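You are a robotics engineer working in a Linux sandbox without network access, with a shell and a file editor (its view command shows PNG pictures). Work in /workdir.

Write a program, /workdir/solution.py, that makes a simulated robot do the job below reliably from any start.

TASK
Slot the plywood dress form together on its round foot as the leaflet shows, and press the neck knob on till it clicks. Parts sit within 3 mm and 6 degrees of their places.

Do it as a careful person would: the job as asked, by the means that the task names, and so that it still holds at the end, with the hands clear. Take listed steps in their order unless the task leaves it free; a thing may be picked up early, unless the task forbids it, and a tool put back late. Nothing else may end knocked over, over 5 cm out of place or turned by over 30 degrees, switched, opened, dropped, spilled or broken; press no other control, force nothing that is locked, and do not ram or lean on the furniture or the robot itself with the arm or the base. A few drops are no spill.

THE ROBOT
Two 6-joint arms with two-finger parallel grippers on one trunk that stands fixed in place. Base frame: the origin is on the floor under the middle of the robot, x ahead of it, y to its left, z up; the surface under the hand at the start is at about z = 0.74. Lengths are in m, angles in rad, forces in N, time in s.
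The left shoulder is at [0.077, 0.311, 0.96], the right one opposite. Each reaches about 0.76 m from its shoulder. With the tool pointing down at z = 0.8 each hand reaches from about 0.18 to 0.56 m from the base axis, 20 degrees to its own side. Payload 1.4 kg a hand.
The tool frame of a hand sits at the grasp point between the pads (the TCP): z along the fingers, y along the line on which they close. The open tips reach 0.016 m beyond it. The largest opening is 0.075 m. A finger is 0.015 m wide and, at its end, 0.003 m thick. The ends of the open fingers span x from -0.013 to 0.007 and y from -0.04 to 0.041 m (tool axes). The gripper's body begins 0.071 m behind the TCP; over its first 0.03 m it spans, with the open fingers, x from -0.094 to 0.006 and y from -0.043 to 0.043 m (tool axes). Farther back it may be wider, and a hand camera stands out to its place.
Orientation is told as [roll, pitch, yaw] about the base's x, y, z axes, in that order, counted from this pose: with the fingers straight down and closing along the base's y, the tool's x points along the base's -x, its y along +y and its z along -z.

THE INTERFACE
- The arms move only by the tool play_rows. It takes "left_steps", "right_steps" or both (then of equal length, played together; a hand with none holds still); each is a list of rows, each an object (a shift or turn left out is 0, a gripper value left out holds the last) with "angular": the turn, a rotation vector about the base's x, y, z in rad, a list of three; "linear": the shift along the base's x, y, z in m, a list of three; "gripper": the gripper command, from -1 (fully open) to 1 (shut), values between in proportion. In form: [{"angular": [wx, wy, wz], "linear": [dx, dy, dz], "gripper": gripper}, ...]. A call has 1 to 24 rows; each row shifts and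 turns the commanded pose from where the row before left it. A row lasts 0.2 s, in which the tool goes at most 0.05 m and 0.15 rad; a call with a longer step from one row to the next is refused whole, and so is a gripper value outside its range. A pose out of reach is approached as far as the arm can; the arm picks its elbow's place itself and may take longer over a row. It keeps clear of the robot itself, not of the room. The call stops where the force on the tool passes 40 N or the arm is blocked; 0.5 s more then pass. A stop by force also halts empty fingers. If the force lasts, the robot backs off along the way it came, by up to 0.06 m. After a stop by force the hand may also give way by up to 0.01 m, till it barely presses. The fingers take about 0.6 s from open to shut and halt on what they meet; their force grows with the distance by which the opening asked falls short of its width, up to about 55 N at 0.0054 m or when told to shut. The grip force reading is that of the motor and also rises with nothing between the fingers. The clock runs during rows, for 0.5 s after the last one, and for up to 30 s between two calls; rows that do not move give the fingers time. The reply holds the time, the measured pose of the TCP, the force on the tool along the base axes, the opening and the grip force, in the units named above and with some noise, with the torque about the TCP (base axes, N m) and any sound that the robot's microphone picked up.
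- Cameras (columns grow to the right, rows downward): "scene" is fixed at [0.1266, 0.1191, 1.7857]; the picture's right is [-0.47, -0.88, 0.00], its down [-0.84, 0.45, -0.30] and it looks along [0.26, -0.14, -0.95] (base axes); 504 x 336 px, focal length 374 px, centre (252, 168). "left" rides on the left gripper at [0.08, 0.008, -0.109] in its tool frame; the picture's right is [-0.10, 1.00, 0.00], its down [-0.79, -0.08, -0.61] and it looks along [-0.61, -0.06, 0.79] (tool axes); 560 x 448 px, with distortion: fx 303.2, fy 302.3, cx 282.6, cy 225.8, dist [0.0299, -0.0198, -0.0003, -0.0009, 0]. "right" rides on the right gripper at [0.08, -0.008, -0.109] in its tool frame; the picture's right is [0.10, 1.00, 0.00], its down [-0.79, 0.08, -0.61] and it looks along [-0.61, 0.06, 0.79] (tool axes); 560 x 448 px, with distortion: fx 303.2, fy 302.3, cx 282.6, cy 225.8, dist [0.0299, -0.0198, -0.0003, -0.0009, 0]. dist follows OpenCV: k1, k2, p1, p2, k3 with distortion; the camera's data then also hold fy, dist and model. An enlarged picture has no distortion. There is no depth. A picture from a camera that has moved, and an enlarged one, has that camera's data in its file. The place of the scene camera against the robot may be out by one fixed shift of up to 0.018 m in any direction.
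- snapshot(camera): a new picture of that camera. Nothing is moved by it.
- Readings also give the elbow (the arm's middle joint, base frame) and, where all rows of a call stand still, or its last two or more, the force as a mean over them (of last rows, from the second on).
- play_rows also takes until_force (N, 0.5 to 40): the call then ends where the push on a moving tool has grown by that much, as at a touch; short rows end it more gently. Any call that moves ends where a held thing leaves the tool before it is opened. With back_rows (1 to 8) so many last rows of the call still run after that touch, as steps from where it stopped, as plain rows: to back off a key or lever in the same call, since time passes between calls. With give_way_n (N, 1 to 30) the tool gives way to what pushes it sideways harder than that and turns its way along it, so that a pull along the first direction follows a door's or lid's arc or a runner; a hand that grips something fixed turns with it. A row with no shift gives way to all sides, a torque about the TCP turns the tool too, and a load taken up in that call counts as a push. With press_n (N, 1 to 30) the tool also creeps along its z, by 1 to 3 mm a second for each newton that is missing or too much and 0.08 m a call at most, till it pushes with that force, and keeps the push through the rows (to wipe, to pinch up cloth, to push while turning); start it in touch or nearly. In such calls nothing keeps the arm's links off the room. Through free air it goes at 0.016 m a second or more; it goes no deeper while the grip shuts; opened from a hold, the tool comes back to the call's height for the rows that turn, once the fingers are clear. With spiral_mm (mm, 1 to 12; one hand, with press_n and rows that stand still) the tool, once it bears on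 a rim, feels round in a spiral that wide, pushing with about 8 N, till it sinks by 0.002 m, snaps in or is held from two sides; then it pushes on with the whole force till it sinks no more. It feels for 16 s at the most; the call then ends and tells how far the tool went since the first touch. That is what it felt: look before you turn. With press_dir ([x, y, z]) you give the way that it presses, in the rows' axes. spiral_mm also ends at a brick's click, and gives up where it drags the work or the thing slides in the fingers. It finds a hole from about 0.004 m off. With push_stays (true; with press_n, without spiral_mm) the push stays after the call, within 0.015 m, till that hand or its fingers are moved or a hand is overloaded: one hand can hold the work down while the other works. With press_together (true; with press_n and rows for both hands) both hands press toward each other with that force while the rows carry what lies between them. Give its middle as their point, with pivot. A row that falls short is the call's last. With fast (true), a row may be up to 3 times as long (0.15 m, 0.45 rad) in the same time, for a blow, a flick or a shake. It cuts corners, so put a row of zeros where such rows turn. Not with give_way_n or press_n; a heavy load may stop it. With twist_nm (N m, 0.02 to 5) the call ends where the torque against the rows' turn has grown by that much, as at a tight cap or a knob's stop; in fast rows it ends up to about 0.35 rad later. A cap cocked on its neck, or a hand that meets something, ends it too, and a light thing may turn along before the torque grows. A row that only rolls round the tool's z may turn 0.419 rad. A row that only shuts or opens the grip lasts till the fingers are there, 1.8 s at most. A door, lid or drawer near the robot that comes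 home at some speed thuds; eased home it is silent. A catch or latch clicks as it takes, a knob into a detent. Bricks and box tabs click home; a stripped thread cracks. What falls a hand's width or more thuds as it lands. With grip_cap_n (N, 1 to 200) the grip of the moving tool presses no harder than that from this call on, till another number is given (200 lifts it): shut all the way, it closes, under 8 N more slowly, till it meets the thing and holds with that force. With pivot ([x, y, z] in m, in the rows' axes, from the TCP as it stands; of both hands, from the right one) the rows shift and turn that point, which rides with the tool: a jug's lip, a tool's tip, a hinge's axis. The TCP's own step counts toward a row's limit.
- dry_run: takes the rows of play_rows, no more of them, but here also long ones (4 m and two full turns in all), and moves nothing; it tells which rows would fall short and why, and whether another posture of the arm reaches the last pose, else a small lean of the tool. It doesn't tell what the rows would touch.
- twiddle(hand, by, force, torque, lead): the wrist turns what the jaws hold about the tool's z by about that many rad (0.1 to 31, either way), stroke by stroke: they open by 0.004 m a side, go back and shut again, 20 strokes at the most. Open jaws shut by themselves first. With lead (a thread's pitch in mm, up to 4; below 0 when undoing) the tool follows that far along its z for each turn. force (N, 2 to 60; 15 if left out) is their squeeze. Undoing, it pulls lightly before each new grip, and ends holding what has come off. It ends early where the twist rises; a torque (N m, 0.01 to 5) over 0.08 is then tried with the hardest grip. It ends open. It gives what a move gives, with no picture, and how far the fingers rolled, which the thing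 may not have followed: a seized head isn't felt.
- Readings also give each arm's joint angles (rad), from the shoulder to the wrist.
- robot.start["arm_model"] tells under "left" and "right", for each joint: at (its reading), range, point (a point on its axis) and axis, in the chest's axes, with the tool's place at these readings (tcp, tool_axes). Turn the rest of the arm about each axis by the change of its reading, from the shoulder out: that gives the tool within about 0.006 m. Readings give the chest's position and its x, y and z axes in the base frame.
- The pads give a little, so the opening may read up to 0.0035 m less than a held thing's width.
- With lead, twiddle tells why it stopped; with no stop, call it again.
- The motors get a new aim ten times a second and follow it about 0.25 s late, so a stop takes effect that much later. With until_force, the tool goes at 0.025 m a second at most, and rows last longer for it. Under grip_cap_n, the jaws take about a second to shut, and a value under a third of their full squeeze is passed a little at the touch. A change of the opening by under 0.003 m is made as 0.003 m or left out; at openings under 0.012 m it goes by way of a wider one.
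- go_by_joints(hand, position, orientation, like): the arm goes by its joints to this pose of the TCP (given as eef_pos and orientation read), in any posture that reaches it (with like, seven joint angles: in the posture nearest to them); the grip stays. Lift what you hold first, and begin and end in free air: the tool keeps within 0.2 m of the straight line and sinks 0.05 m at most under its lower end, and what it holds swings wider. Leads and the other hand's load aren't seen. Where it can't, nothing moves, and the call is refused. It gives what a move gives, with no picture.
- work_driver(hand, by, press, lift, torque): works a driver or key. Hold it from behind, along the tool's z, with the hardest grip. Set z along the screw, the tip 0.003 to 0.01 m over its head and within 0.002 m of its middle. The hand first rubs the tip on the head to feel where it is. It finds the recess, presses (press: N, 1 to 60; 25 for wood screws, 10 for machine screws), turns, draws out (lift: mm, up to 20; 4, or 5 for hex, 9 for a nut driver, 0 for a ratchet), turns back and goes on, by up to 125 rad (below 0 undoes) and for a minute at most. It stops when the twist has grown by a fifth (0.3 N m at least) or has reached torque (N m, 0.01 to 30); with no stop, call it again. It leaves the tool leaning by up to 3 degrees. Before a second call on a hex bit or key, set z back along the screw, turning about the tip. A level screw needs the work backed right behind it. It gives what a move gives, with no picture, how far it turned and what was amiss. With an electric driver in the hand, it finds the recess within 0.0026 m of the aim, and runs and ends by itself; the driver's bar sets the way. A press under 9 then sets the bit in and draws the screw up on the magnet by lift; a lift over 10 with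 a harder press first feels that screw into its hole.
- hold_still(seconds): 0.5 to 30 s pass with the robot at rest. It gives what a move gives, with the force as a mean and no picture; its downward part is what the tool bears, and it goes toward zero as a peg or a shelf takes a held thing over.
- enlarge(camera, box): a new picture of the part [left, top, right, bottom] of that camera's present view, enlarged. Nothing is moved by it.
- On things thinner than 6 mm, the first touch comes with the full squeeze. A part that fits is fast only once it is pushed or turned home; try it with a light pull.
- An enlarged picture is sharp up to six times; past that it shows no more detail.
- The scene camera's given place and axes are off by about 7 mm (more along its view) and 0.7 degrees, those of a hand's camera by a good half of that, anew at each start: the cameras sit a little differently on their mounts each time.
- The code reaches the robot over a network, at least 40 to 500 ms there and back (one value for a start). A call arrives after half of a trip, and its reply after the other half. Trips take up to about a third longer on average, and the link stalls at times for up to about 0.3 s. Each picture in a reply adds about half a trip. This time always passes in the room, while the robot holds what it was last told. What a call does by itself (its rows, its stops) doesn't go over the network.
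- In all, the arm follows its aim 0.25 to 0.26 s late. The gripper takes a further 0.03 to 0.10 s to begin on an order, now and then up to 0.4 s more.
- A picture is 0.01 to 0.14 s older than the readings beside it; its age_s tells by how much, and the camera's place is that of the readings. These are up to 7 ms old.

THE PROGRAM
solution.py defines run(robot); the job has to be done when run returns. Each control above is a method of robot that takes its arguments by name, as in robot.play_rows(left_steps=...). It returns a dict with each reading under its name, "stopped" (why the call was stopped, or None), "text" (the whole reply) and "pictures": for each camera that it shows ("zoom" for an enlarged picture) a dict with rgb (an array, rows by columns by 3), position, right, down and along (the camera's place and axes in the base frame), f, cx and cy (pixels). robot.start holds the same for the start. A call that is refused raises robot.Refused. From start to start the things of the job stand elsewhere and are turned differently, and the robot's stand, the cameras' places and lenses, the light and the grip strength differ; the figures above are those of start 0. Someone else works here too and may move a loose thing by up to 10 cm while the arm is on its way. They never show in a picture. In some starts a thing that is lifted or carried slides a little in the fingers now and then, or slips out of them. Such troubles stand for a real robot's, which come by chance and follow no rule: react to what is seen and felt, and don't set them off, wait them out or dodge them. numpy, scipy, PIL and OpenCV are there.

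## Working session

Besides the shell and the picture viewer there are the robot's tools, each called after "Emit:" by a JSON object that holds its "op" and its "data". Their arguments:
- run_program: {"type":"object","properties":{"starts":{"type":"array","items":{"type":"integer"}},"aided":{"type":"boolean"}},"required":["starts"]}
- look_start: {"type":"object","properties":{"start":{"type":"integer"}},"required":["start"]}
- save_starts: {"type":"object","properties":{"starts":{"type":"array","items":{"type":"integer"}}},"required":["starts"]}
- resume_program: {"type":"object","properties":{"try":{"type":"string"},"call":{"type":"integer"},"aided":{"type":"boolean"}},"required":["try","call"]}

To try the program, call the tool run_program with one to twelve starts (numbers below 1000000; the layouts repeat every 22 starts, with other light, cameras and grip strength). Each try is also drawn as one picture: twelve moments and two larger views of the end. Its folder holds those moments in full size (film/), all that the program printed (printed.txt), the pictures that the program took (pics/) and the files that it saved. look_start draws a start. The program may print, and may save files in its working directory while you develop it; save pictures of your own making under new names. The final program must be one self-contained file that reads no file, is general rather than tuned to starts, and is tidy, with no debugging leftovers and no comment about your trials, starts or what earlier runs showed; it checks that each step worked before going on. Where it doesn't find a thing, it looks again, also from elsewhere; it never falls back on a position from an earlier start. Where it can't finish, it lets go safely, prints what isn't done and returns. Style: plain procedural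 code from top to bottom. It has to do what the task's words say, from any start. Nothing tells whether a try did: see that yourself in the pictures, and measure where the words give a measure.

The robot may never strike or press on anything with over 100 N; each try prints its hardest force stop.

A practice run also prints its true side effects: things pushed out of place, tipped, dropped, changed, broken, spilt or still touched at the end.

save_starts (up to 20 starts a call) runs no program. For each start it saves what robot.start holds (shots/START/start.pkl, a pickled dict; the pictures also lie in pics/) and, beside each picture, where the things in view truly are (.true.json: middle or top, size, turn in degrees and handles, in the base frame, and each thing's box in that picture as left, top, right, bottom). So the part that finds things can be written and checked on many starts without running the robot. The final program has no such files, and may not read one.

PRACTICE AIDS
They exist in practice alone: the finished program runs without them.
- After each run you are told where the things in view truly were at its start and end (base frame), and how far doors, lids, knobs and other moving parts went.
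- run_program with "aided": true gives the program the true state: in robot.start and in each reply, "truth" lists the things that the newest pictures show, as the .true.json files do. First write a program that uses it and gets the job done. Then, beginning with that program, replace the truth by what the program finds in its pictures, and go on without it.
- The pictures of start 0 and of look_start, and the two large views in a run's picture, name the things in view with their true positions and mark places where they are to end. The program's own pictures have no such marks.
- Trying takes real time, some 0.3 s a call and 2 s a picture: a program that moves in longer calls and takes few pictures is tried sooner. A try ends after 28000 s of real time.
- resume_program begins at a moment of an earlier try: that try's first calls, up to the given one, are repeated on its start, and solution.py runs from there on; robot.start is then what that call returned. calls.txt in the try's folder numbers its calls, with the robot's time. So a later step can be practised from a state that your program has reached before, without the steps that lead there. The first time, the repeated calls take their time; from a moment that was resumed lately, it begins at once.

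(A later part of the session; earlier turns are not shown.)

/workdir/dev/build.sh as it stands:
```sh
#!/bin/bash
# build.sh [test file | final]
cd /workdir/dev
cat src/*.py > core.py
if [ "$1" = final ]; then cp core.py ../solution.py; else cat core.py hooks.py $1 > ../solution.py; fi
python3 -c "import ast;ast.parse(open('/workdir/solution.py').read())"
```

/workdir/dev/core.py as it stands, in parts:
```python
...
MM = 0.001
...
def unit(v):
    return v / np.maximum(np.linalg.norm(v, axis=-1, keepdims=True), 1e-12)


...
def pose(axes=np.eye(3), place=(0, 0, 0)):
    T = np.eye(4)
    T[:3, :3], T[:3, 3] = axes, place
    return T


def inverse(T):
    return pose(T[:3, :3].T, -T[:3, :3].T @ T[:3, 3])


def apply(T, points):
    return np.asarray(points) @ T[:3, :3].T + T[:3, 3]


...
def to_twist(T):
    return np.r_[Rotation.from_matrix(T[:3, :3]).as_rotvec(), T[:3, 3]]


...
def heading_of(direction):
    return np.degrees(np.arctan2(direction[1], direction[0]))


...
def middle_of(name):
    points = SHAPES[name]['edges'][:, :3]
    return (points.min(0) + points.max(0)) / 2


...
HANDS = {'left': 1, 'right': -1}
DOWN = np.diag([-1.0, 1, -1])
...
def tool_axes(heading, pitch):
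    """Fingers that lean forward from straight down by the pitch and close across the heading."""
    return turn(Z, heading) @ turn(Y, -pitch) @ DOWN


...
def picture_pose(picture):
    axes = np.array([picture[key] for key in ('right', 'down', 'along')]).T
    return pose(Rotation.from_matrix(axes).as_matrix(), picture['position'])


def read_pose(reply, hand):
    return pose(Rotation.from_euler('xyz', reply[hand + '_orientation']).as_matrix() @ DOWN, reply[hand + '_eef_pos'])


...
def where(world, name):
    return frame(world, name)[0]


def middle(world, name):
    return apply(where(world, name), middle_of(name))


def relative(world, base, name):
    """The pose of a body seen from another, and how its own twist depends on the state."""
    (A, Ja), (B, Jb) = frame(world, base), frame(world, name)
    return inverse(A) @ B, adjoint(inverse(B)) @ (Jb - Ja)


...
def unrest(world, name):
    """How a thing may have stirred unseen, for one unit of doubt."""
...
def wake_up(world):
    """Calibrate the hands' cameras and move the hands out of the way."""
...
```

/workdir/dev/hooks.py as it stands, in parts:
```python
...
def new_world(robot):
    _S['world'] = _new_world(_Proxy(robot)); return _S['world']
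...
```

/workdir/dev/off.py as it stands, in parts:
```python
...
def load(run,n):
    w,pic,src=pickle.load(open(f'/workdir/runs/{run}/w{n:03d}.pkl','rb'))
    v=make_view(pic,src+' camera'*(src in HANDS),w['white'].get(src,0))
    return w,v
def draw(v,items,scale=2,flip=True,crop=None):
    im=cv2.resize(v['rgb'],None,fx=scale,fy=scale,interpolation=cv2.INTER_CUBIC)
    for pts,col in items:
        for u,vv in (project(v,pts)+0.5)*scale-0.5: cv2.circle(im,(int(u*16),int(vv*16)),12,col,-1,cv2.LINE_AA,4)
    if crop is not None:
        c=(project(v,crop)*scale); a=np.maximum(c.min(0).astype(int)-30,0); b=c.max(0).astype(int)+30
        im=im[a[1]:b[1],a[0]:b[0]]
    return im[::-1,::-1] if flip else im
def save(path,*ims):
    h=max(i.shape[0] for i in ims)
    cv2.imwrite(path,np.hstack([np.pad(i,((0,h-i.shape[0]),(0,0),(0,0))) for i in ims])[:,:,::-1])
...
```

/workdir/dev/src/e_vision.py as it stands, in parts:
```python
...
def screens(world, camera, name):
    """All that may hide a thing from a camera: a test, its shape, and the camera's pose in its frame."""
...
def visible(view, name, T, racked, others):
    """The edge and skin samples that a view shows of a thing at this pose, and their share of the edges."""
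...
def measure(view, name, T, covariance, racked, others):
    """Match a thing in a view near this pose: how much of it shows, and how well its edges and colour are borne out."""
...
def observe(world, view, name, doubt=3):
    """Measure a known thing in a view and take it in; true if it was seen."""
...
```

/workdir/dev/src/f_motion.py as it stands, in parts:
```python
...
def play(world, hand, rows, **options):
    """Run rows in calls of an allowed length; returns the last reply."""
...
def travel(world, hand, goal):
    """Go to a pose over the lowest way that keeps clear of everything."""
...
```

```bash
cd /workdir/runs/012_start0; grep -E "^(LOWER|PLAN|TURN|SEATED)|TRUE-ERR" printed.txt | cut -c1-150 | head -50; awk '/PLAN tall/{f=1} f' printed.txt | sed -n '1,110p' | cut -c1-130
```

```text
PLAN short skirt left 0.99 pitch 39.99486447480228 headings -6.365341675188958 -26.32154413494238
   TRUE-ERR (part axes) [-0.94 -0.57  1.06] true rel [ 0.58 -2.17 79.99] tilts 1 0
LOWER short skirt 0 15 h 31.1 aside 2.61 angle 0.46
   TRUE-ERR (part axes) [ 0.14 -0.89  0.53] true rel [-1.54  0.45 65.  ] tilts 0 0
LOWER short skirt 0 15 h 15.5 aside 1.42 angle 0.19
   TRUE-ERR (part axes) [-0.62 -0.55  0.57] true rel [ 0.28 -1.32 65.99] tilts 0 0
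LOWER short skirt 0 15 h 16.6 aside 1.80 angle 0.42
   TRUE-ERR (part axes) [ 0.08 -0.03 -0.02] true rel [-0.1   0.06 65.  ] tilts 0 0
LOWER short skirt 0 15 h 15.0 aside 0.01 angle 0.11
   TRUE-ERR (part axes) [ 0.17 -0.2   0.43] true rel [-0.08  0.05 57.  ] tilts 0 0
LOWER short skirt 1 7 h 7.4 aside 0.18 angle 0.13
   TRUE-ERR (part axes) [ 0.01 -0.76  0.53] true rel [-0. -0. 50.] tilts 0 0
LOWER short skirt 2 0 h 0.5 aside 0.76 angle 0.06
   TRUE-ERR (part axes) [-0.15 -0.27 -0.12] true rel [ 0.04 -0.07 50.  ] tilts 0 0
SEATED short skirt (np.float64(-0.11786706607364028), np.float64(0.35776413268613044), np.float64(0.14255585375872792))
TURN [(0.0, 0), (-0.01, -4), (-0.01, 4), (-0.03, -8), (-0.03, 8), (-0.04, -12), (np.float64(0.71), 12)]
PLAN tall skirt left 0.79 pitch 74.81799208826662 headings -5.547794268542219 -104.72018825581304
   TRUE-ERR (part axes) [-0.78 -0.76  2.02] true rel [ -1.28   0.87 131.99] tilts 1 0
LOWER tall skirt 0 105 h 122.0 aside 1.61 angle 0.59
   TRUE-ERR (part axes) [-0.55 -1.16  1.59] true rel [ -0.85  -0.72 116.  ] tilts 0 0
LOWER tall skirt 0 105 h 105.6 aside 2.39 angle 0.16
   TRUE-ERR (part axes) [-0.45 -0.9   0.74] true rel [ -1.29   0.06 118.  ] tilts 0 0
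LOWER tall skirt 0 105 h 106.7 aside 1.83 angle 0.11
   TRUE-ERR (part axes) [-0.42 -2.    1.41] true rel [ -0.84   0.01 118.  ] tilts 0 0
LOWER tall skirt 0 105 h 107.4 aside 2.39 angle 0.21
   TRUE-ERR (part axes) [-0.28 -1.27  2.04] true rel [ -0.91  -1.12 117.  ] tilts 0 0
LOWER tall skirt 0 105 h 107.0 aside 2.56 angle 0.12
   TRUE-ERR (part axes) [-1.   -0.21  1.65] true rel [ 0.77  0.1  99.  ] tilts 0 0
LOWER tall skirt 1 85 h 88.6 aside 0.59 angle 0.55
   TRUE-ERR (part axes) [-1.23 -1.22  2.59] true rel [ -1.42  -0.2  113.  ] tilts 0 0
LOWER tall skirt 0 105 h 103.6 aside 2.89 angle 0.17
   TRUE-ERR (part axes) [-1.03 -1.05  2.21] true rel [ -0.55   0.23 117.  ] tilts 0 0
LOWER tall skirt 0 105 h 107.2 aside 1.68 angle 0.15
   TRUE-ERR (part axes) [-1.41 -1.58  2.47] true rel [ -0.38   0.28 115.  ] tilts 0 0
LOWER tall skirt 0 105 h 105.5 aside 2.21 angle 0.12
   TRUE-ERR (part axes) [-1.17 -1.58  2.12] true rel [ -0.86  -0.14 116.  ] tilts 1 0
LOWER tall skirt 0 105 h 106.1 aside 2.37 angle 0.30
   TRUE-ERR (part axes) [-1.82 -2.1   2.34] true rel [ -0.43   0.12 116.  ] tilts 0 0
LOWER tall skirt 0 105 h 106.3 aside 2.95 angle 0.11
   TRUE-ERR (part axes) [-0.74 -0.75  2.23] true rel [ 2.91 -0.36 99.98] tilts 0 0
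LOWER tall skirt 1 85 h 90.2 aside 2.03 angle 0.65
   TRUE-ERR (part axes) [-0.98 -2.11  2.97] true rel [ -0.61   0.14 114.  ] tilts 0 0
LOWER tall skirt 0 105 h 105.0 aside 2.44 angle 0.15
   TRUE-ERR (part axes) [-1.25 -0.91  2.32] true rel [  0.34  -1.   117.  ] tilts 0 0
LOWER tall skirt 0 105 h 107.3 aside 2.12 angle 0.27
   TRUE-ERR (part axes) [-0.92 -1.07  2.05] true rel [ -0.22   0.34 118.  ] tilts 0 0
LOWER tall skirt 0 105 h 108.0 aside 1.45 angle 0.22
   TRUE-ERR (part axes) [-0.79 -1.4   2.17] true rel [  0.09   0.08 117.  ] tilts 0 0
LOWER tall skirt 0 105 h 107.2 aside 1.57 angle 0.23
   TRUE-ERR (part axes) [-1.06 -1.31  2.11] true rel [  0.06   0.1  119.  ] tilts 0 0
PLAN tall skirt left 0.79 pitch 74.81799208826662 headings -5.547794268542219 -104.72018825581304
   play left 1 rows [0. 0. 0.] -0.28 at [288.2 428.1 994.1] F [0.5, 0.7, 0.7] open 0.0481   
   play left 24 rows [ 323.11 -147.8   -86.96]  at [610.3 280.8 909.2] F [-2.8, 0.7, 1.6] open 0.0481   
-- view 26 left f=360 call 75 t=79
   saw  tall skirt d3 sup 1.00 col 0.94 share 0.29 off [ 0.06 -0.17 -1.49] [-0.17  0.29 -0.07]
   play left 4 rows [  0.21  -0.77 -23.97]  at [611.4 279.7 886. ] F [0.8, 0.9, 2.3] open 0.0481   
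-- view 27 left f=409 call 77 t=80
   saw  tall skirt d3 sup 0.96 col 0.96 share 0.41 off [-0.32 -0.05  0.4 ] [ 0.   -0.58  0.04]
   play left 3 rows [ -1.16   0.66 -20.55]  at [610.  279.1 865.3] F [-0.4, 0.2, 1.1] open 0.0481   
-- view 28 left f=452 call 79 t=81
   saw  tall skirt d3 sup 0.97 col 0.96 share 0.62 off [-0.42 -0.11 -0.3 ] [ 0.71 -0.31  0.22]
   play left 1 rows [0. 0. 0.] 1.0 at [609.7 279.8 864.5] F [0.2, 0.1, 0.6] open 0.0251   
   play left 7 rows [ 0.34  0.21 40.2 ]  at [607.8 278.6 897.3] F [2.5, -0.2, -2.9] open 0.0251   
-- view 29 left f=422 call 82 t=84
   saw  tall skirt d3 sup 0.96 col 0.97 share 0.43 off [-1.4  -0.13 -0.26] [-0.23 -2.05 -1.5 ]
   play left 30 rows [-138.65 -247.79   81.8 ]  at [471.4  34.1 983.6] F [-2.3, -0.1, 0.9] open 0.0251   
   play right 33 rows [ 51.42 416.7  -84.7 ]  at [350.    0.8 908.6] F [-1.1, -2.2, 1.0] open 0.0751   
-- view 30 right f=438 call 87 t=93
   saw  tall skirt d3 sup 0.89 col 0.90 share 0.89 off [1.06 0.76 0.18] [-5.27  2.04  5.21]
   saw  short skirt d3 sup 0.87 col 0.71 share 0.75 off [ 0.05 -0.11 -0.16] [ 0.76  1.47 -1.21]
   saw  foot d3 sup 0.94 col 0.98 share 0.21 off [-0.05 -0.05 -0.16] [-0.33  0.36  0.23]
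-- view 31 left f=374 call 88 t=94
   saw  tall skirt d3 sup 0.96 col 0.98 share 0.42 off [-0.2   0.16 -0.28] [-0.32 -0.08 -0.02]
   TRUE-ERR (part axes) [-0.78 -0.76  2.02] true rel [ -1.28   0.87 131.99] tilts 1 0
LOWER tall skirt 0 105 h 122.0 aside 1.61 angle 0.59
   play left 4 rows [  0.37  -1.09 -16.94]  at [471.9  31.6 969.6] F [-1.1, -0.7, 1.0] open 0.0251   
   play left 4 rows [-1.89  0.3  -1.15]  at [469.7  31.9 964.3] F [1.8, 0.5, -0.1] open 0.0251   
   play left 5 rows [0.25 0.01 3.34]  at [468.9  31.6 967.2] F [-6.2, 0.1, -1.4] open 0.0251   
   play left 4 rows [0.88 0.25 1.03]  at [469.8  31.6 969.8] F [1.2, -0.2, 0.0] open 0.0251   
   play left 4 rows [ 0.12  0.19 -0.78]  at [469.6  30.9 968.2] F [8.2, 0.4, 0.5] open 0.0251   
   play left 4 rows [0.24 0.61 0.18]  at [470.9  32.3 968.9] F [3.1, 0.3, 1.6] open 0.0251   
-- view 32 right f=481 call 95 t=100
   saw  tall skirt d3 sup 0.90 col 0.91 share 0.93 off [ 0.27 -0.03 -0.03] [-1.48 -1.64 -0.65]
   saw  short skirt d3 sup 0.90 col 0.75 share 0.68 off [-0.02 -0.    0.06] [ 0.39 -0.68 -0.3 ]
   MISS foot d3 sup 0.96 col 0.98 share 0.10 off [-0.01  0.02 -0.21] [ 0.28 -0.37  0.03]
-- view 33 left f=375 call 96 t=101
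   saw  tall skirt d3 sup 0.95 col 0.97 share 0.44 off [-0.24  0.19 -0.13] [-0.36 -0.12  0.01]
   TRUE-ERR (part axes) [-0.55 -1.16  1.59] true rel [ -0.85  -0.72 116.  ] tilts 0 0
LOWER tall skirt 0 105 h 105.6 aside 2.39 angle 0.16
   play left 4 rows [ 1.61  1.72 -0.61]  at [470.8  33.2 970.5] F [-0.6, -0.1, 1.5] open 0.0248   
   play left 4 rows [-0.16 -0.34 -1.37]  at [471.3  33.5 969.1] F [0.8, -0.2, 0.1] open 0.0248   
   play left 4 rows [-0.54 -0.52  0.02]  at [470.8  33.2 966.3] F [0.5, 0.2, 0.8] open 0.0248   
   play left 5 rows [-0.14 -0.29  2.27]  at [471.5  33.7 968. ] F [-2.8, 0.2, 0.1] open 0.0248   
   play left 4 rows [-0.53 -0.52  0.68]  at [470.3  32.5 968.4] F [6.6, 0.6, 0.2] open 0.0248   
   play left 4 rows [0.19 0.19 0.44]  at [470.1  31.8 970.1] F [7.2, 0.1, -0.1] open 0.0248   
-- view 34 right f=480 call 103 t=107
   saw  tall skirt d3 sup 0.91 col 0.93 share 0.92 off [0.05 0.03 0.19] [-0.38  0.61  0.18]
   saw  short skirt d3 sup 0.90 col 0.75 share 0.68 off [-0.04 -0.   -0.  ] [ 0.15 -0.61 -0.17]
   MISS foot d3 sup 0.92 col 0.98 share 0.10 off [-0.01  0.01 -0.06] [ 0.26 -0.38  0.03]
-- view 35 left f=376 call 104 t=108
   saw  tall skirt d3 sup 0.96 col 0.98 share 0.43 off [-0.26  0.16 -0.2 ] [-0.28 -0.27 -0.01]
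   TRUE-ERR (part axes) [-0.45 -0.9   0.74] true rel [ -1.29   0.06 118.  ] tilts 0 0
LOWER tall skirt 0 105 h 106.7 aside 1.83 angle 0.11
   play left 4 rows [ 1.49  0.39 -1.73]  at [471.7  32.7 968.1] F [1.9, -0.3, 0.9] open 0.0248   
   play left 4 rows [-0.88 -0.42  0.91]  at [471.4  32.6 968.3] F [0.7, 0.6, 0.1] open 0.0248   
   play left 4 rows [-0.47 -0.26  0.57]  at [471.1  32.6 968. ] F [2.2, 0.0, 0.2] open 0.0248   
   play left 4 rows [-0.23 -0.26  0.81]  at [470.8  32.1 968. ] F [-0.1, 0.7, -0.3] open 0.0248   
   play left 4 rows [0.01 0.1  0.61]  at [470.6  32.5 969.5] F [3.1, 1.2, 0.5] open 0.0248   
-- view 36 right f=483 call 110 t=113
   saw  tall skirt d3 sup 0.91 col 0.93 share 0.92 off [ 0.04  0.06 -0.06] [-0.21 -0.99  0.53]
   saw  short skirt d3 sup 0.91 col 0.75 share 0.68 off [-0.02 -0.    0.02] [ 0.25 -0.63 -0.5 ]
-- view 37 left f=376 call 111 t=114
   saw  tall skirt d3 sup 0.96 col 0.98 share 0.43 off [-0.17  0.16 -0.17] [-0.29 -0.12 -0.04]
   TRUE-ERR (part axes) [-0.42 -2.    1.41] true rel [ -0.84   0.01 118.  ] tilts 0 0
LOWER tall skirt 0 105 h 107.4 aside 2.39 angle 0.21
   play left 4 rows [ 1.79  1.44 -2.42]  at [471.7  32.7 969.4] F [0.8, 0.0, 0.2] open 0.0248   
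   play left 4 rows [-0.9   0.02 -0.86]  at [471.1  32.8 965.1] F [1.3, 0.5, 0.4] open 0.0248   
   play left 5 rows [-0.25 -0.08  2.76]  at [471.9  33.6 967.9] F [-5.1, -0.3, -2.2] open 0.0248   
   play left 4 rows [-0.89 -0.73  0.53]  at [471.1  32.9 968.9] F [1.9, 0.2, 1.8] open 0.0248   
-- view 38 right f=483 call 116 t=119
   saw  tall skirt d3 sup 0.91 col 0.89 share 0.92 off [ 0.1   0.01 -0.08] [-0.41 -0.91  0.26]
   saw  short skirt d3 sup 0.91 col 0.72 share 0.68 off [-0.03 -0.01  0.02] [ 0.3  -0.57 -0.29]
   MISS foot d3 sup 0.92 col 0.96 share 0.10 off [-0.01  0.01  0.04] [ 0.11 -0.2   0.03]
-- view 39 left f=377 call 117 t=120
   saw  tall skirt d3 sup 0.96 col 0.97 share 0.44 off [-0.18  0.15 -0.05] [-0.27 -0.15 -0.01]
   TRUE-ERR (part axes) [-0.28 -1.27  2.04] true rel [ -0.91  -1.12 117.  ] tilts 0 0
LOWER tall skirt 0 105 h 107.0 aside 2.56 angle 0.12
   play left 5 rows [  1.23   1.64 -22.05]  at [470.7  32.3 951.2] F [5.9, 1.0, 0.6] open 0.0248   
-- view 40 right f=488 call 119 t=122
   saw  tall skirt d3 sup 0.88 col 0.91 share 0.86 off [0.07 0.01 0.11] [-0.77  0.37 -0.2 ]
   saw  short skirt d3 sup 0.90 col 0.67 share 0.65 off [ 0.42  0.08 -0.18] [-0.19 -0.05  0.  ]
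   saw  foot d3 sup 0.96 col 0.97 share 0.26 off [-0.   -0.04  0.14] [-0.19  0.3   0.14]
-- view 41 left f=377 call 120 t=123
   saw  tall skirt d3 sup 0.96 col 0.97 share 0.44 off [-0.14  0.12  0.02] [-0.2  -0.09 -0.01]
   TRUE-ERR (part axes) [-1.   -0.21  1.65] true rel [ 0.77  0.1  99.  ] tilts 0 0
LOWER tall skirt 1 85 h 88.6 aside 0.59 angle 0.55
   play left 5 rows [-1.23 -1.64 22.05]  at [470.2  33.  965.2] F [0.1, -0.4, -1.2] open 0.0248   
-- view 42 right f=484 call 122 t=125
   saw  tall skirt d3 sup 0.91 col 0.94 share 0.92 off [0.04 0.01 0.09] [ 0.21 -0.36  0.16]
   saw  short skirt d3 sup 0.89 col 0.74 share 0.69 off [ 0.27 -0.02  0.04] [ 0.52 -0.46 -0.39]
   MISS foot d3 sup 0.97 col 0.98 share 0.15 off [-0.03 -0.02 -0.83] [-0.13  0.38  0.09]
-- view 43 left f=377 call 123 t=126
   saw  tall skirt d3 sup 0.96 col 0.98 share 0.44 off [-0.17  0.09 -0.11] [-0.13 -0.15 -0.04]
   TRUE-ERR (part axes) [-1.23 -1.22  2.59] true rel [ -1.42  -0.2  113.  ] tilts 0 0
LOWER tall skirt 0 105 h 103.6 aside 2.89 angle 0.17
   play left 4 rows [2.45 0.53 1.42]  at [472.8  32.9 973.8] F [-0.1, 0.2, 0.4] open 0.0248   
   play left 4 rows [-1.53 -0.25 -5.19]  at [471.4  33.1 967.7] F [2.7, -0.2, 0.3] open 0.0248   
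   play left 4 rows [-0.12 -0.37  0.74]  at [471.6  32.6 967.7] F [1.5, 1.1, -0.1] open 0.0248   
   play left 4 rows [-0.28  0.03  0.74]  at [471.3  32.8 968.5] F [0.2, 0.8, 1.1] open 0.0248   
-- view 44 right f=484 call 128 t=130
   saw  tall skirt d3 sup 0.91 col 0.90 share 0.92 off [ 0.06  0.03 -0.06] [-0.15 -0.01  0.54]
   saw  short skirt d3 sup 0.91 col 0.73 share 0.68 off [ 0.19 -0.02  0.08] [ 0.44 -0.44 -0.38]
   MISS foot d3 sup 0.93 col 0.97 share 0.11 off [-0.01 -0.01  0.3 ] [ 0.13 -0.01  0.03]
-- view 45 left f=378 call 129 t=131
   saw  tall skirt d3 sup 0.97 col 0.98 share 0.43 off [-0.16  0.09 -0.08] [-0.15 -0.16 -0.01]
   TRUE-ERR (part axes) [-1.03 -1.05  2.21] true rel [ -0.55   0.23 117.  ] tilts 0 0
LOWER tall skirt 0 105 h 107.2 aside 1.68 angle 0.15
   play left 4 rows [ 1.26  0.45 -2.21]  at [472.2  32.7 967.7] F [-0.6, 1.1, -0.4] open 0.0248   
   play left 4 rows [-0.82 -0.12  0.47]  at [471.7  32.6 966.1] F [0.0, -0.3, 0.6] open 0.0248   
   play left 4 rows [-0.26 -0.02  1.67]  at [471.1  33.2 968. ] F [-7.0, -0.5, -0.8] open 0.0248   
```

```bash
cd /workdir; cat > /tmp/d7.py <<'E'
import sys; sys.path.insert(0,'/workdir/dev')
from off import *
run=sys.argv[1]; sc=float(sys.argv[2]); names=sys.argv[3].split(','); ims=[]
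for n in map(int,sys.argv[4:]):
    w,v=load(run,n); it=[]
    for name in names:
        T,D=relative(w,v['camera'],name); o=screens(w,v['camera'],name)
        m=measure(v,name,T,D@(w['P']+9*unrest(w,name))@D.T,name in w['racked'],o)
        if 'pose' not in m: continue
        E=visible(v,name,m['pose'],name in w['racked'],o)[0]
        it.append((apply(m['pose'],E[:,:3]),(0,0,255)))
        print(n,name,round(m['support'],2),'sd',np.degrees(np.sqrt(np.diag(m['noise'])[:3])),np.sqrt(np.diag(m['noise'])[3:])*1000)
    ims.append(draw(v,it,sc,crop=np.concatenate([i[0] for i in it])))
save('/tmp/a.png',*ims)
E
cp /tmp/d7.py dev/show.py; python3 dev/show.py 012_start0 2.5 "tall skirt,short skirt" 36 37
```

```text
36 tall skirt 0.91 sd [0.23 0.23 0.25] [0.96 0.71 0.15]
36 short skirt 0.91 sd [0.38 0.28 0.4 ] [1.07 1.5  0.71]
37 tall skirt 0.96 sd [0.5  0.21 0.56] [0.32 1.05 0.12]
```

View /tmp/a.png

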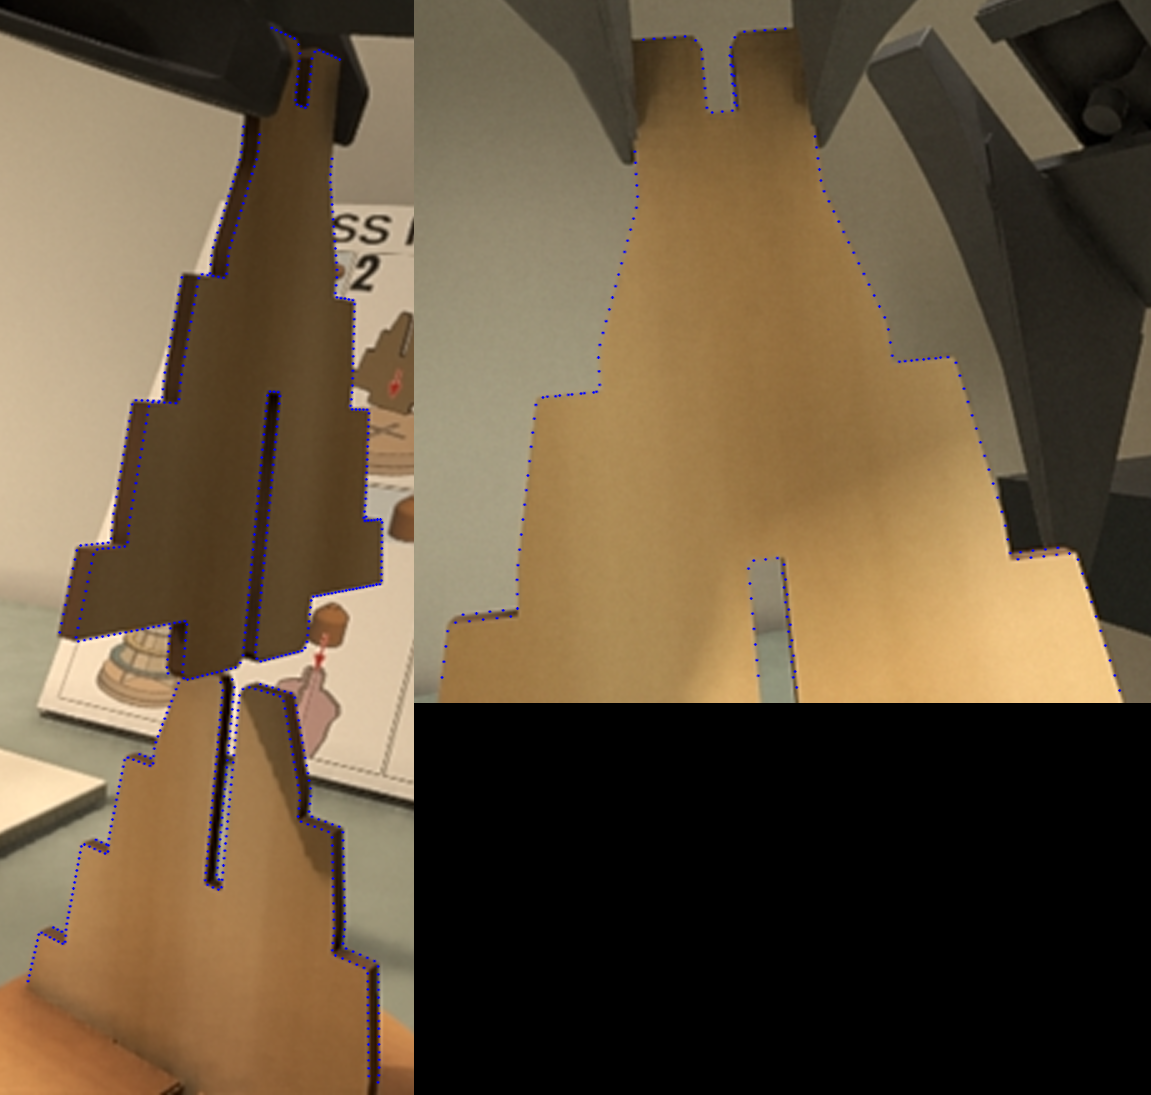

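```bash
cd /workdir; cat > /tmp/d8.py <<'E'
import sys; sys.path.insert(0,'/workdir/dev')
from off import *
run='012_start0'; a,b='tall skirt','short skirt'
for n in list(range(30,60,2)):
    w,v=load(run,n); M={}
    for name in (a,b):
        T,D=relative(w,v['camera'],name); o=screens(w,v['camera'],name)
        M[name]=measure(v,name,T,D@(w['P']+9*unrest(w,name))@D.T,False,o)['pose']
    C=where(w,v['camera']); R=where(w,a)[:3,:3]
    raw=(apply(C@M[a],middle_of(a))-apply(C@M[b],middle_of(b)))@R*1000
    t=w['truth']; d=(np.array(t[a]['centre'])-t[b]['centre'])@R*1000
    pr=(middle(w,a)-middle(w,b))@R*1000
    print(n,'raw-true',raw-d,'prior-true',pr-d,'raw-prior',raw-pr,'ray',unit(middle(w,a)-C[:3,3])@R,unit(middle(w,b)-C[:3,3])@R, 'abs',(middle(w,b)-t[b]['centre'])*1000)
print(t[a])
E
python3 /tmp/d8.py
```

```text
30 raw-true [ 1.22 -2.11  0.31] prior-true [ 1.02  0.93 -1.76] raw-prior [ 0.19 -3.04  2.08] ray [0.82 0.57 0.04] [ 0.75  0.51 -0.43] abs [-2.94 -7.7  -0.06]
32 raw-true [-0.48 -0.78  1.08] prior-true [1.58 1.4  1.42] raw-prior [-2.06 -2.18 -0.34] ray [ 0.82  0.58 -0.  ] [ 0.74  0.52 -0.43] abs [-4.61 -8.45 -0.08]
34 raw-true [-0.06 -0.93  0.28] prior-true [ 0.79 -1.24 -0.02] raw-prior [-0.85  0.31  0.31] ray [ 0.82  0.58 -0.  ] [ 0.74  0.53 -0.43] abs [-4.42 -8.22 -0.06]
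36 raw-true [-0.02 -1.13  0.42] prior-true [ 0.84  0.04 -0.5 ] raw-prior [-0.85 -1.17  0.93] ray [ 0.82  0.58 -0.  ] [ 0.74  0.52 -0.43] abs [-4.32 -8.36 -0.06]
38 raw-true [ 0.03 -0.19  0.89] prior-true [1.   1.04 0.38] raw-prior [-0.97 -1.23  0.5 ] ray [ 0.82  0.58 -0.  ] [ 0.74  0.52 -0.43] abs [-4.27 -8.29 -0.08]
40 raw-true [-0.33 -0.65  0.6 ] prior-true [ 0.75 -1.02  0.79] raw-prior [-1.08  0.37 -0.19] ray [ 0.81  0.58 -0.08] [ 0.73  0.53 -0.43] abs [-4.24 -8.2  -0.08]
42 raw-true [-0.7  -0.6   1.02] prior-true [-0.16  0.26  0.5 ] raw-prior [-0.54 -0.87  0.52] ray [ 0.81  0.58 -0.01] [ 0.74  0.52 -0.42] abs [-4.08 -8.28 -0.07]
44 raw-true [-0.65 -0.58  0.72] prior-true [ 0.08 -0.09 -0.1 ] raw-prior [-0.73 -0.5   0.83] ray [ 0.82  0.58 -0.  ] [ 0.74  0.52 -0.42] abs [-4.05 -8.22 -0.07]
46 raw-true [-0.58 -0.69  1.16] prior-true [ 0.08 -0.71  1.26] raw-prior [-0.66  0.01 -0.11] ray [ 0.82  0.58 -0.01] [ 0.74  0.52 -0.43] abs [-4.05 -8.24 -0.08]
48 raw-true [-0.71 -1.    0.98] prior-true [0.06 0.04 0.45] raw-prior [-0.77 -1.03  0.53] ray [0.82 0.58 0.  ] [ 0.74  0.52 -0.42] abs [-3.97 -8.28 -0.08]
50 raw-true [-0.93 -0.77  1.09] prior-true [-0.3  -0.69  0.71] raw-prior [-0.64 -0.08  0.38] ray [ 0.82  0.57 -0.  ] [ 0.74  0.52 -0.42] abs [-3.96 -8.22 -0.08]
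52 raw-true [ 0.06 -0.09  0.85] prior-true [0.47 0.32 0.55] raw-prior [-0.42 -0.4   0.3 ] ray [ 0.82  0.57 -0.07] [ 0.74  0.52 -0.43] abs [-3.94 -8.27 -0.08]
54 raw-true [-0.1  -0.98  0.95] prior-true [ 0.13 -0.89  0.44] raw-prior [-0.22 -0.09  0.51] ray [ 0.82  0.57 -0.01] [ 0.74  0.52 -0.42] abs [-3.91 -8.14 -0.04]
56 raw-true [-0.63 -0.19  0.94] prior-true [-0.02  0.56  0.76] raw-prior [-0.61 -0.75  0.18] ray [ 0.82  0.58 -0.  ] [ 0.74  0.52 -0.43] abs [-3.92 -8.11 -0.05]
58 raw-true [-0.07 -0.28  0.64] prior-true [0.44 0.07 0.22] raw-prior [-0.51 -0.34  0.42] ray [0.82 0.58 0.  ] [ 0.74  0.52 -0.43] abs [-3.91 -8.05 -0.04]
{'name': 'tall skirt panel', 'centre': [0.468, 0.032, 0.919], 'size': [0.106, 0.004, 0.126], 'yaw': 166.0, 'tilt': 0, 'foot_top_z': [0.856, 0.982]}
```

```bash
cd /workdir/dev; cat > t7.py <<'E'
def _test(robot):
    world = new_world(robot); wake_up(world)
    print(list(robot.snapshot(camera='right')), list(robot.enlarge(camera='right', box=[100, 100, 300, 260])))
    L = []
    for hd, p, at in ((-105, 75, (0.47, 0.033, 0.97)), (-70, 50, (0.47, 0.033, 0.97))):
        travel(world, 'left', pose(tool_axes(hd, p), at))
        def rec(tag, r): L.append((tag, read_pose(r, 'left'), r['left_contact_force'], r['time_s']))
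        def z(d, n): return [{'linear': [0, 0, d / n * MM]}] * n
        for tag, rows in (('a', z(8, 1) + z(-8, 3)), ('b', z(12, 2) + [{}] + z(-12, 6)), ('c', z(12, 3) + z(-8, 3) + z(-4, 6)), ('d', z(10, 3) + z(-10, 10))):
            for i in range(6):
                rec(tag, robot.play_rows(left_steps=rows))
                rec('.', robot.hold_still(seconds=0.5)); rec('..', robot.hold_still(seconds=1))
        play(world, 'left', [{}])
    _pk.dump(L, open('L.pkl', 'wb'))
E
./build.sh t7.py
```

```text
(no output)
```

Emit:
{"op": "run_program", "data": {"starts": [0]}}

```text
start 0: the program ran to its end; ended at 326 s after 152 calls; force stops 0; side effects: none; picture: runs/013_start0/film.png
truly, at the start (base frame, m): weighted round foot middle [0.468, 0.033, 0.751], turned 66.0 degrees; short skirt panel middle [0.46, 0.295, 0.799], turned -95.0 degrees; tall skirt panel middle [0.615, 0.282, 0.811], turned -95.0 degrees; wide bodice panel middle [0.544, 0.338, 0.792], turned -95.0 degrees; narrow bodice panel middle [0.536, 0.237, 0.78], turned -95.0 degrees; large hoop middle [0.615, -0.211, 0.758], turned -91.0 degrees; middle hoop middle [0.474, -0.261, 0.758], turned -91.0 degrees; small hoop middle [0.505, -0.134, 0.758], turned -91.0 degrees; neck knob middle [0.547, -0.323, 0.761], turned -170.0 degrees; cardboard base middle [0.566, -0.428, 0.745], turned 91.0 degrees; dress panel board middle [0.52, 0.29, 0.75], turned -95.0 degrees; dress hoop board middle [0.545, -0.2, 0.748], turned -91.0 degrees
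truly, at the end (base frame, m): weighted round foot middle [0.468, 0.033, 0.751], turned 66.0 degrees; short skirt panel middle [0.46, 0.295, 0.799], turned -95.0 degrees; tall skirt panel middle [0.615, 0.282, 0.811], turned -95.0 degrees; wide bodice panel middle [0.544, 0.338, 0.792], turned -95.0 degrees; large hoop middle [0.615, -0.211, 0.758], turned -91.0 degrees; middle hoop middle [0.474, -0.261, 0.758], turned -91.0 degrees; small hoop middle [0.505, -0.134, 0.758], turned -91.0 degrees; neck knob middle [0.547, -0.323, 0.761], turned -170.0 degrees; dress hoop board middle [0.545, -0.2, 0.748], turned -91.0 degrees; dress panel board middle [0.52, 0.29, 0.75], turned -95.0 degrees; cardboard base middle [0.566, -0.428, 0.745], turned 91.0 degrees; dress form leaflet middle [0.81, 0.019, 0.873], turned -91.0 degrees
   play left 6 rows [ 29.6  -42.64   3.84]  at [291.6 421.9 991.5] F [1.6, 1.6, 1.8] open 0.0751   
   play right 6 rows [30.2  42.44 30.44]  at [ 291.1 -421.   991.6] F [0.4, -0.8, 1.0] open 0.0751   
['stopped', 'text', 'taken', 'pictures'] ['stopped', 'text', '2.79 times; it has an f, cx and cy of its own', 'pictures']
   play left 21 rows [ 179.01 -389.53  -16.74]  at [469.5  32.1 977.2] F [3.1, 1.5, 0.7] open 0.0751   
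   play left 1 rows [0. 0. 0.]  at [470.1  31.4 973.5] F [1.8, 0.1, 1.1] open 0.0751   
   play left 11 rows [1.58 0.54 1.49]  at [472.1  32.1 972.1] F [2.7, -0.6, 0.7] open 0.0751   
   play left 1 rows [0. 0. 0.]  at [471.2  31.5 972.2] F [1.2, -0.3, 1.1] open 0.0751   
views 0 calls 6 real 80 sim 326.0
```

```bash
cd /workdir; cat > /tmp/d6.py <<'E'
import sys; sys.path.insert(0,'/workdir/dev')
from off import *
L=pickle.load(open('/workdir/runs/013_start0/L.pkl','rb'))
for i in range(0,len(L),3):
    if i%72==0: T0=L[i+2][1]
    print(L[i][0],*[(L[i+k][1][:3,3]-T0[:3,3])*1000 for k in range(3)],L[i][2])
E
python3 /tmp/d6.py
```

```text
a [-0.8  0.4  0.3] [0. 0. 0.] [0. 0. 0.] [1.8, 1.1, 0.1]
a [ 0.4 -0.4  0.2] [ 0.4 -0.4  0.2] [ 0.3 -0.4  0.1] [1.5, 0.5, -0.9]
a [-0.4 -0.1 -1. ] [-0.4 -0.1 -1. ] [-0.5 -0.1 -1. ] [1.0, 0.4, 0.5]
a [ 0.6 -0.3  0.6] [ 0.6 -0.3  0.6] [ 0.5 -0.3  0.6] [-0.4, 0.6, 0.8]
a [ 0.4 -0.6  0.5] [ 0.6 -0.2  0.5] [ 0.6 -0.2  0.4] [4.4, 0.7, 1.0]
a [-0.1 -0.8 -1.2] [ 0.3 -0.4 -0.8] [ 0.2 -0.4 -0.8] [-3.9, 0.6, -0.3]
b [ 0.1 -0.1  1. ] [ 0.1 -0.1  1. ] [ 0.1 -0.1  0.9] [0.2, 0.3, 0.1]
b [ 0.  -0.2 -0.3] [ 0.  -0.2 -0.3] [ 0.  -0.2 -0.3] [0.8, 0.8, 0.2]
b [ 0.5 -0.6  0. ] [ 0.5 -0.5  0. ] [ 0.5 -0.5 -0.1] [2.2, -0.1, 1.0]
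b [-0.8  0.  -1.4] [-0.8  0.1 -1.6] [-0.8  0.1 -1.6] [4.1, 0.2, 0.2]
b [ 0.3 -0.6 -0.3] [ 0.3 -0.6 -0.3] [ 0.2 -0.7 -0.3] [1.0, 1.0, 0.0]
b [ 0.4 -0.3  1.1] [ 0.4 -0.3  1. ] [ 0.4 -0.3  1. ] [0.0, 0.0, 0.8]
c [ 0.6 -0.4  0.6] [ 0.6 -0.4  0.6] [ 0.6 -0.4  0.6] [1.1, 0.1, -0.2]
c [ 0.4 -0.2  0.3] [ 0.4 -0.2  0.3] [ 0.3 -0.2  0.2] [-0.1, 0.8, 0.8]
c [-0.2 -0.6 -1.9] [-0.3 -0.6 -1.8] [-0.3 -0.6 -1.8] [0.2, 0.5, 0.3]
c [ 0.1 -0.5 -1.5] [ 0.1 -0.5 -1.5] [ 0.1 -0.5 -1.5] [0.7, 0.6, 0.7]
c [-0.3 -0.3 -2.4] [-0.3 -0.4 -2.3] [-0.4 -0.4 -2.3] [0.3, -0.4, 1.0]
c [ 0.4  0.1 -1.3] [ 0.1 -0.1 -1.1] [ 0.1 -0.1 -1.2] [-1.7, 0.5, 1.1]
d [-0.6 -0.3 -3.3] [-0.6 -0.3 -3.3] [-0.6 -0.3 -3.3] [0.0, 0.5, 0.0]
d [ 0.2  0.7 -3.5] [-0.3  0.  -3.3] [-0.3  0.  -3.3] [-3.9, -1.0, -0.5]
d [-0.4  0.  -3.3] [-0.4  0.  -3.3] [-0.4  0.  -3.3] [1.4, 0.3, 0.1]
d [ 0.1 -0.4 -1.7] [ 0.1 -0.4 -1.7] [ 0.1 -0.3 -1.7] [0.5, -0.4, 0.8]
d [-0.3 -0.1 -3.3] [-0.4 -0.2 -3.2] [-0.4 -0.2 -3.2] [-1.8, -0.5, -0.3]
d [-0.5 -1.  -1.8] [ 0.  -0.5 -2.1] [ 0.  -0.5 -2.1] [4.8, 0.4, 0.9]
a [0.1 0.  0. ] [0.1 0.  0. ] [0. 0. 0.] [1.2, 0.3, 0.0]
a [-0.1 -0.1 -0.3] [-0.1  0.  -0.3] [-0.2  0.  -0.3] [-1.0, 0.8, 0.8]
a [ 0.  -0.1 -0.3] [-0.1 -0.2 -0.3] [-0.1 -0.2 -0.4] [0.5, -0.4, -0.3]
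a [-0.4  0.6 -1.4] [-0.6 -0.2 -1. ] [-0.6 -0.2 -1. ] [1.3, 0.1, 2.3]
a [-0.4  0.1 -1. ] [-0.4  0.1 -1. ] [-0.5  0.1 -1.1] [1.3, -0.9, 0.0]
a [ 0.   0.8 -1. ] [-0.4 -0.3 -0.9] [-0.4 -0.3 -0.9] [-3.1, 0.7, 0.2]
b [-0.3  0.   0.3] [-0.3  0.   0.3] [-0.3  0.1  0.3] [1.1, -0.1, 0.2]
b [-0.3 -0.7  0.7] [-0.3 -0.7  0.7] [-0.3 -0.7  0.6] [1.1, -0.4, 0.2]
b [-0.6 -0.4  0.4] [-0.5 -0.3  0.3] [-0.6 -0.3  0.2] [1.2, -0.1, 0.4]
b [-0.1 -0.2  0.7] [-0.3 -0.4  0.8] [-0.6 -1.   0.8] [-1.9, 1.2, -0.7]
b [-0.7 -0.5  0.4] [-0.4 -0.3  0.5] [-0.4 -0.3  0.4] [0.7, 0.1, 2.5]
b [-0.3 -0.2  0.2] [-0.4 -0.1  0.1] [-0.4 -0.1  0. ] [0.2, 0.6, -0.4]
c [-0.9 -0.1 -0.6] [-0.9 -0.1 -0.6] [-0.9 -0.1 -0.7] [1.4, 0.0, 0.6]
c [-0.5 -0.4  0.2] [-0.5 -0.4  0.2] [-0.5 -0.4  0.1] [1.2, 0.2, 1.0]
c [-1.3 -1.2 -0.6] [-0.6 -0.1 -0.4] [-0.6 -0.1 -0.5] [0.9, 0.0, 1.9]
c [-0.4 -0.2 -0.3] [-0.4 -0.2 -0.3] [-0.4 -0.2 -0.4] [-0.7, -0.3, 0.8]
c [-0.9  0.1 -1.5] [-0.9  0.1 -1.5] [-0.9  0.1 -1.6] [-0.1, -0.7, 0.6]
c [-0.8 -0.3 -1.4] [-0.8 -0.3 -1.4] [-0.8 -0.2 -1.5] [0.4, 0.5, 0.3]
d [-0.4 -0.3 -1. ] [-0.4 -0.2 -1. ] [-0.4 -0.2 -1.1] [0.2, 0.3, 1.2]
d [-0.3  0.3 -2.4] [-0.6 -0.2 -2.4] [-0.6 -0.2 -2.4] [2.6, -0.4, 1.2]
d [-1.  -1.1 -1.2] [-0.4 -0.6 -1.8] [-0.5 -0.6 -1.9] [0.4, -0.3, -0.7]
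d [-0.5 -0.8 -1.8] [-0.6 -0.8 -1.8] [-0.6 -0.8 -1.9] [0.4, 0.0, 0.0]
d [-1.4 -0.2 -3.5] [-1.3 -0.1 -3.4] [-1.3 -0.1 -3.5] [1.7, -0.3, 1.2]
d [-0.6 -0.7 -2.5] [-0.6 -0.6 -2.5] [-0.6 -0.6 -2.6] [1.5, 0.0, 0.6]
```

```bash
cd /workdir; cat > /tmp/d8.py <<'E'
import sys; sys.path.insert(0,'/workdir/dev')
from off import *
run='012_start0'; a,b='tall skirt','short skirt'
for n in (34,36,38,42):
    w,v=load(run,n); t=w['truth']; R=where(w,a)[:3,:3]; d=(np.array(t[a]['centre'])-t[b]['centre'])
    e=lambda w:(middle(w,a)-middle(w,b)-d)@R*1000
    print(n,'prior',e(w)); 
    for nm in (a,b): observe(w,v,nm); print('   after',nm,e(w))
    w2,v2=load(run,n+1); print('   next',e(w2),'told diff',to_twist(inverse(w['told']['left'])@w2['told']['left'])*1000, w2['truth'][a]['centre'],t[a]['centre'])
    observe(w2,v2,a); print('   after',e(w2))
E
python3 /tmp/d8.py
```

```text
34 prior [ 0.79 -1.24 -0.02]
   after tall skirt [ 0.52 -0.82  0.1 ]
   after short skirt [ 0.39 -0.76  0.1 ]
   next [-0.44 -0.92  0.74] told diff [-4.27 -0.73 -0.58 -0.66 -0.73 -0.1 ] [0.467, 0.032, 0.919] [0.467, 0.032, 0.919]
   after [-0.44 -0.9   0.74]
36 prior [ 0.84  0.04 -0.5 ]
   after tall skirt [ 1.   -0.47 -0.17]
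   after short skirt [ 0.91 -0.43 -0.  ]
   next [-0.41 -2.01  1.41] told diff [-1.3  -0.01  0.8  -1.91 -1.15  1.03] [0.467, 0.032, 0.919] [0.467, 0.032, 0.919]
   after [-0.42 -1.99  1.41]
38 prior [1.   1.04 0.38]
   after tall skirt [1.08 0.55 0.54]
   after short skirt [1.   0.56 0.59]
   next [-0.27 -1.28  2.04] told diff [-1.02  0.66  1.65 -2.05 -1.11  1.3 ] [0.467, 0.031, 0.918] [0.467, 0.031, 0.918]
   after [-0.28 -1.27  2.04]
42 prior [-0.16  0.26  0.5 ]
   after tall skirt [0.04 0.   0.62]
   after short skirt [-0.05 -0.02  0.66]
   next [-1.23 -1.23  2.59] told diff [-3.58  0.16  0.97 -2.28 -1.02  0.51] [0.467, 0.032, 0.914] [0.467, 0.032, 0.914]
   after [-1.24 -1.22  2.59]
```

```bash
cd /workdir; cat > /tmp/d9.py <<'E'
import sys; sys.path.insert(0,'/workdir/dev')
from off import *
for run in ('012_start0','008_start1'):
  for hand in HANDS:
    A=[];B=[];rot=[]
    for f in sorted(glob.glob(f'/workdir/runs/{run}/w[0-9]*.pkl')):
        w,pic,src=pickle.load(open(f,'rb'))
        if src!=hand: continue
        T=read_pose(w['reply'],hand); C=picture_pose(pic)
        d=(C[:3,3]-(T@w['mount'][hand])[:3,3])*1000
        A.append(np.c_[T[:3,:3]-DOWN]);B.append(d); rot.append(to_twist(inverse(T@w['mount'][hand])@C)[:3]*1000)
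        if len(A)%4==1: print(hand,round(heading_of(T[:3,1])-90),round(np.degrees(np.arccos(-T[2,2]))),d,rot[-1])
    if len(A)>4:
        x=np.linalg.lstsq(np.concatenate(A),np.concatenate(B),rcond=None)[0]; print(run,hand,'c',x,'res',(np.concatenate(A)@x-np.concatenate(B)).std(), np.std(rot,0))
E
python3 /tmp/d9.py
```

```text
left -11 18 [ 0.34 -0.24  0.41] [ 0.01  1.63 -0.24]
left -6 39 [ 0.99 -0.45  0.19] [-1.04  1.61  1.5 ]
left -25 39 [ 0.01 -0.46  0.66] [-1.62  1.86  0.65]
left -26 38 [0.52 0.14 0.28] [-1.15  3.05 -0.1 ]
left -14 40 [ 0.6  -0.2   0.78] [0.03 1.2  0.91]
left -4 74 [0.71 0.64 1.13] [-0.31  3.1   3.03]
left -106 71 [-1.65 -1.18  1.45] [0.12 0.54 1.42]
left -106 71 [-1.13 -0.69  1.83] [-0.28 -0.27  1.05]
left -106 71 [-1.6  -0.53  1.46] [-0.58  1.49  1.89]
left -106 71 [-1.59 -0.85  1.43] [-0.44  1.6   1.82]
left -106 72 [-1.83 -0.75  1.45] [0.08 0.42 1.31]
left -106 72 [-1.6  -0.86  1.48] [ 0.62 -0.32  1.34]
left -105 74 [-1.32 -0.94  1.37] [-1.    1.    2.09]
left -106 74 [-1.72 -1.17  1.71] [-1.17  0.63  1.69]
012_start0 left c [-0.74 -0.43  1.15] res 0.3408787287032357 [0.68 1.09 0.83]
right 10 18 [ 1.02 -0.13 -0.57] [ 2.46 -1.15 -1.63]
right -270 49 [ 1.46  0.21 -1.02] [-1.28  0.28  0.64]
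right 21 48 [ 0.56 -0.11 -0.77] [-1.04  1.28  1.67]
right 21 48 [ 0.76 -0.27 -1.25] [-1.46 -0.21  1.31]
right 21 48 [ 0.76 -0.27 -1.15] [-1.06 -0.42  0.93]
right 21 48 [ 0.85 -0.37 -1.07] [-1.04  0.88  1.94]
right 21 48 [ 0.54 -0.27 -0.9 ] [-1.96  0.5   1.27]
right 21 48 [ 0.54 -0.27 -0.9 ] [-1.89  0.26  1.18]
right 21 48 [ 0.54 -0.17 -0.9 ] [-1.92  0.14  1.14]
right 21 48 [ 0.54 -0.17 -0.9 ] [-1.94 -0.06  1.19]
012_start0 right c [ 1.03 -0.91 -0.14] res 0.22484337898646659 [0.8  1.11 0.81]
left -10 18 [ 0.33 -0.11  0.1 ] [-0.44  1.   -2.12]
right 20 18 [-0.3  -0.04 -0.23] [-0.77  0.26  1.14]
right 59 37 [ 0.11 -0.1  -1.04] [-1.76  0.51  0.53]
008_start1 right c [ 0.66  0.08 -0.16] res 0.2584944370016673 [1.02 0.77 0.43]
```

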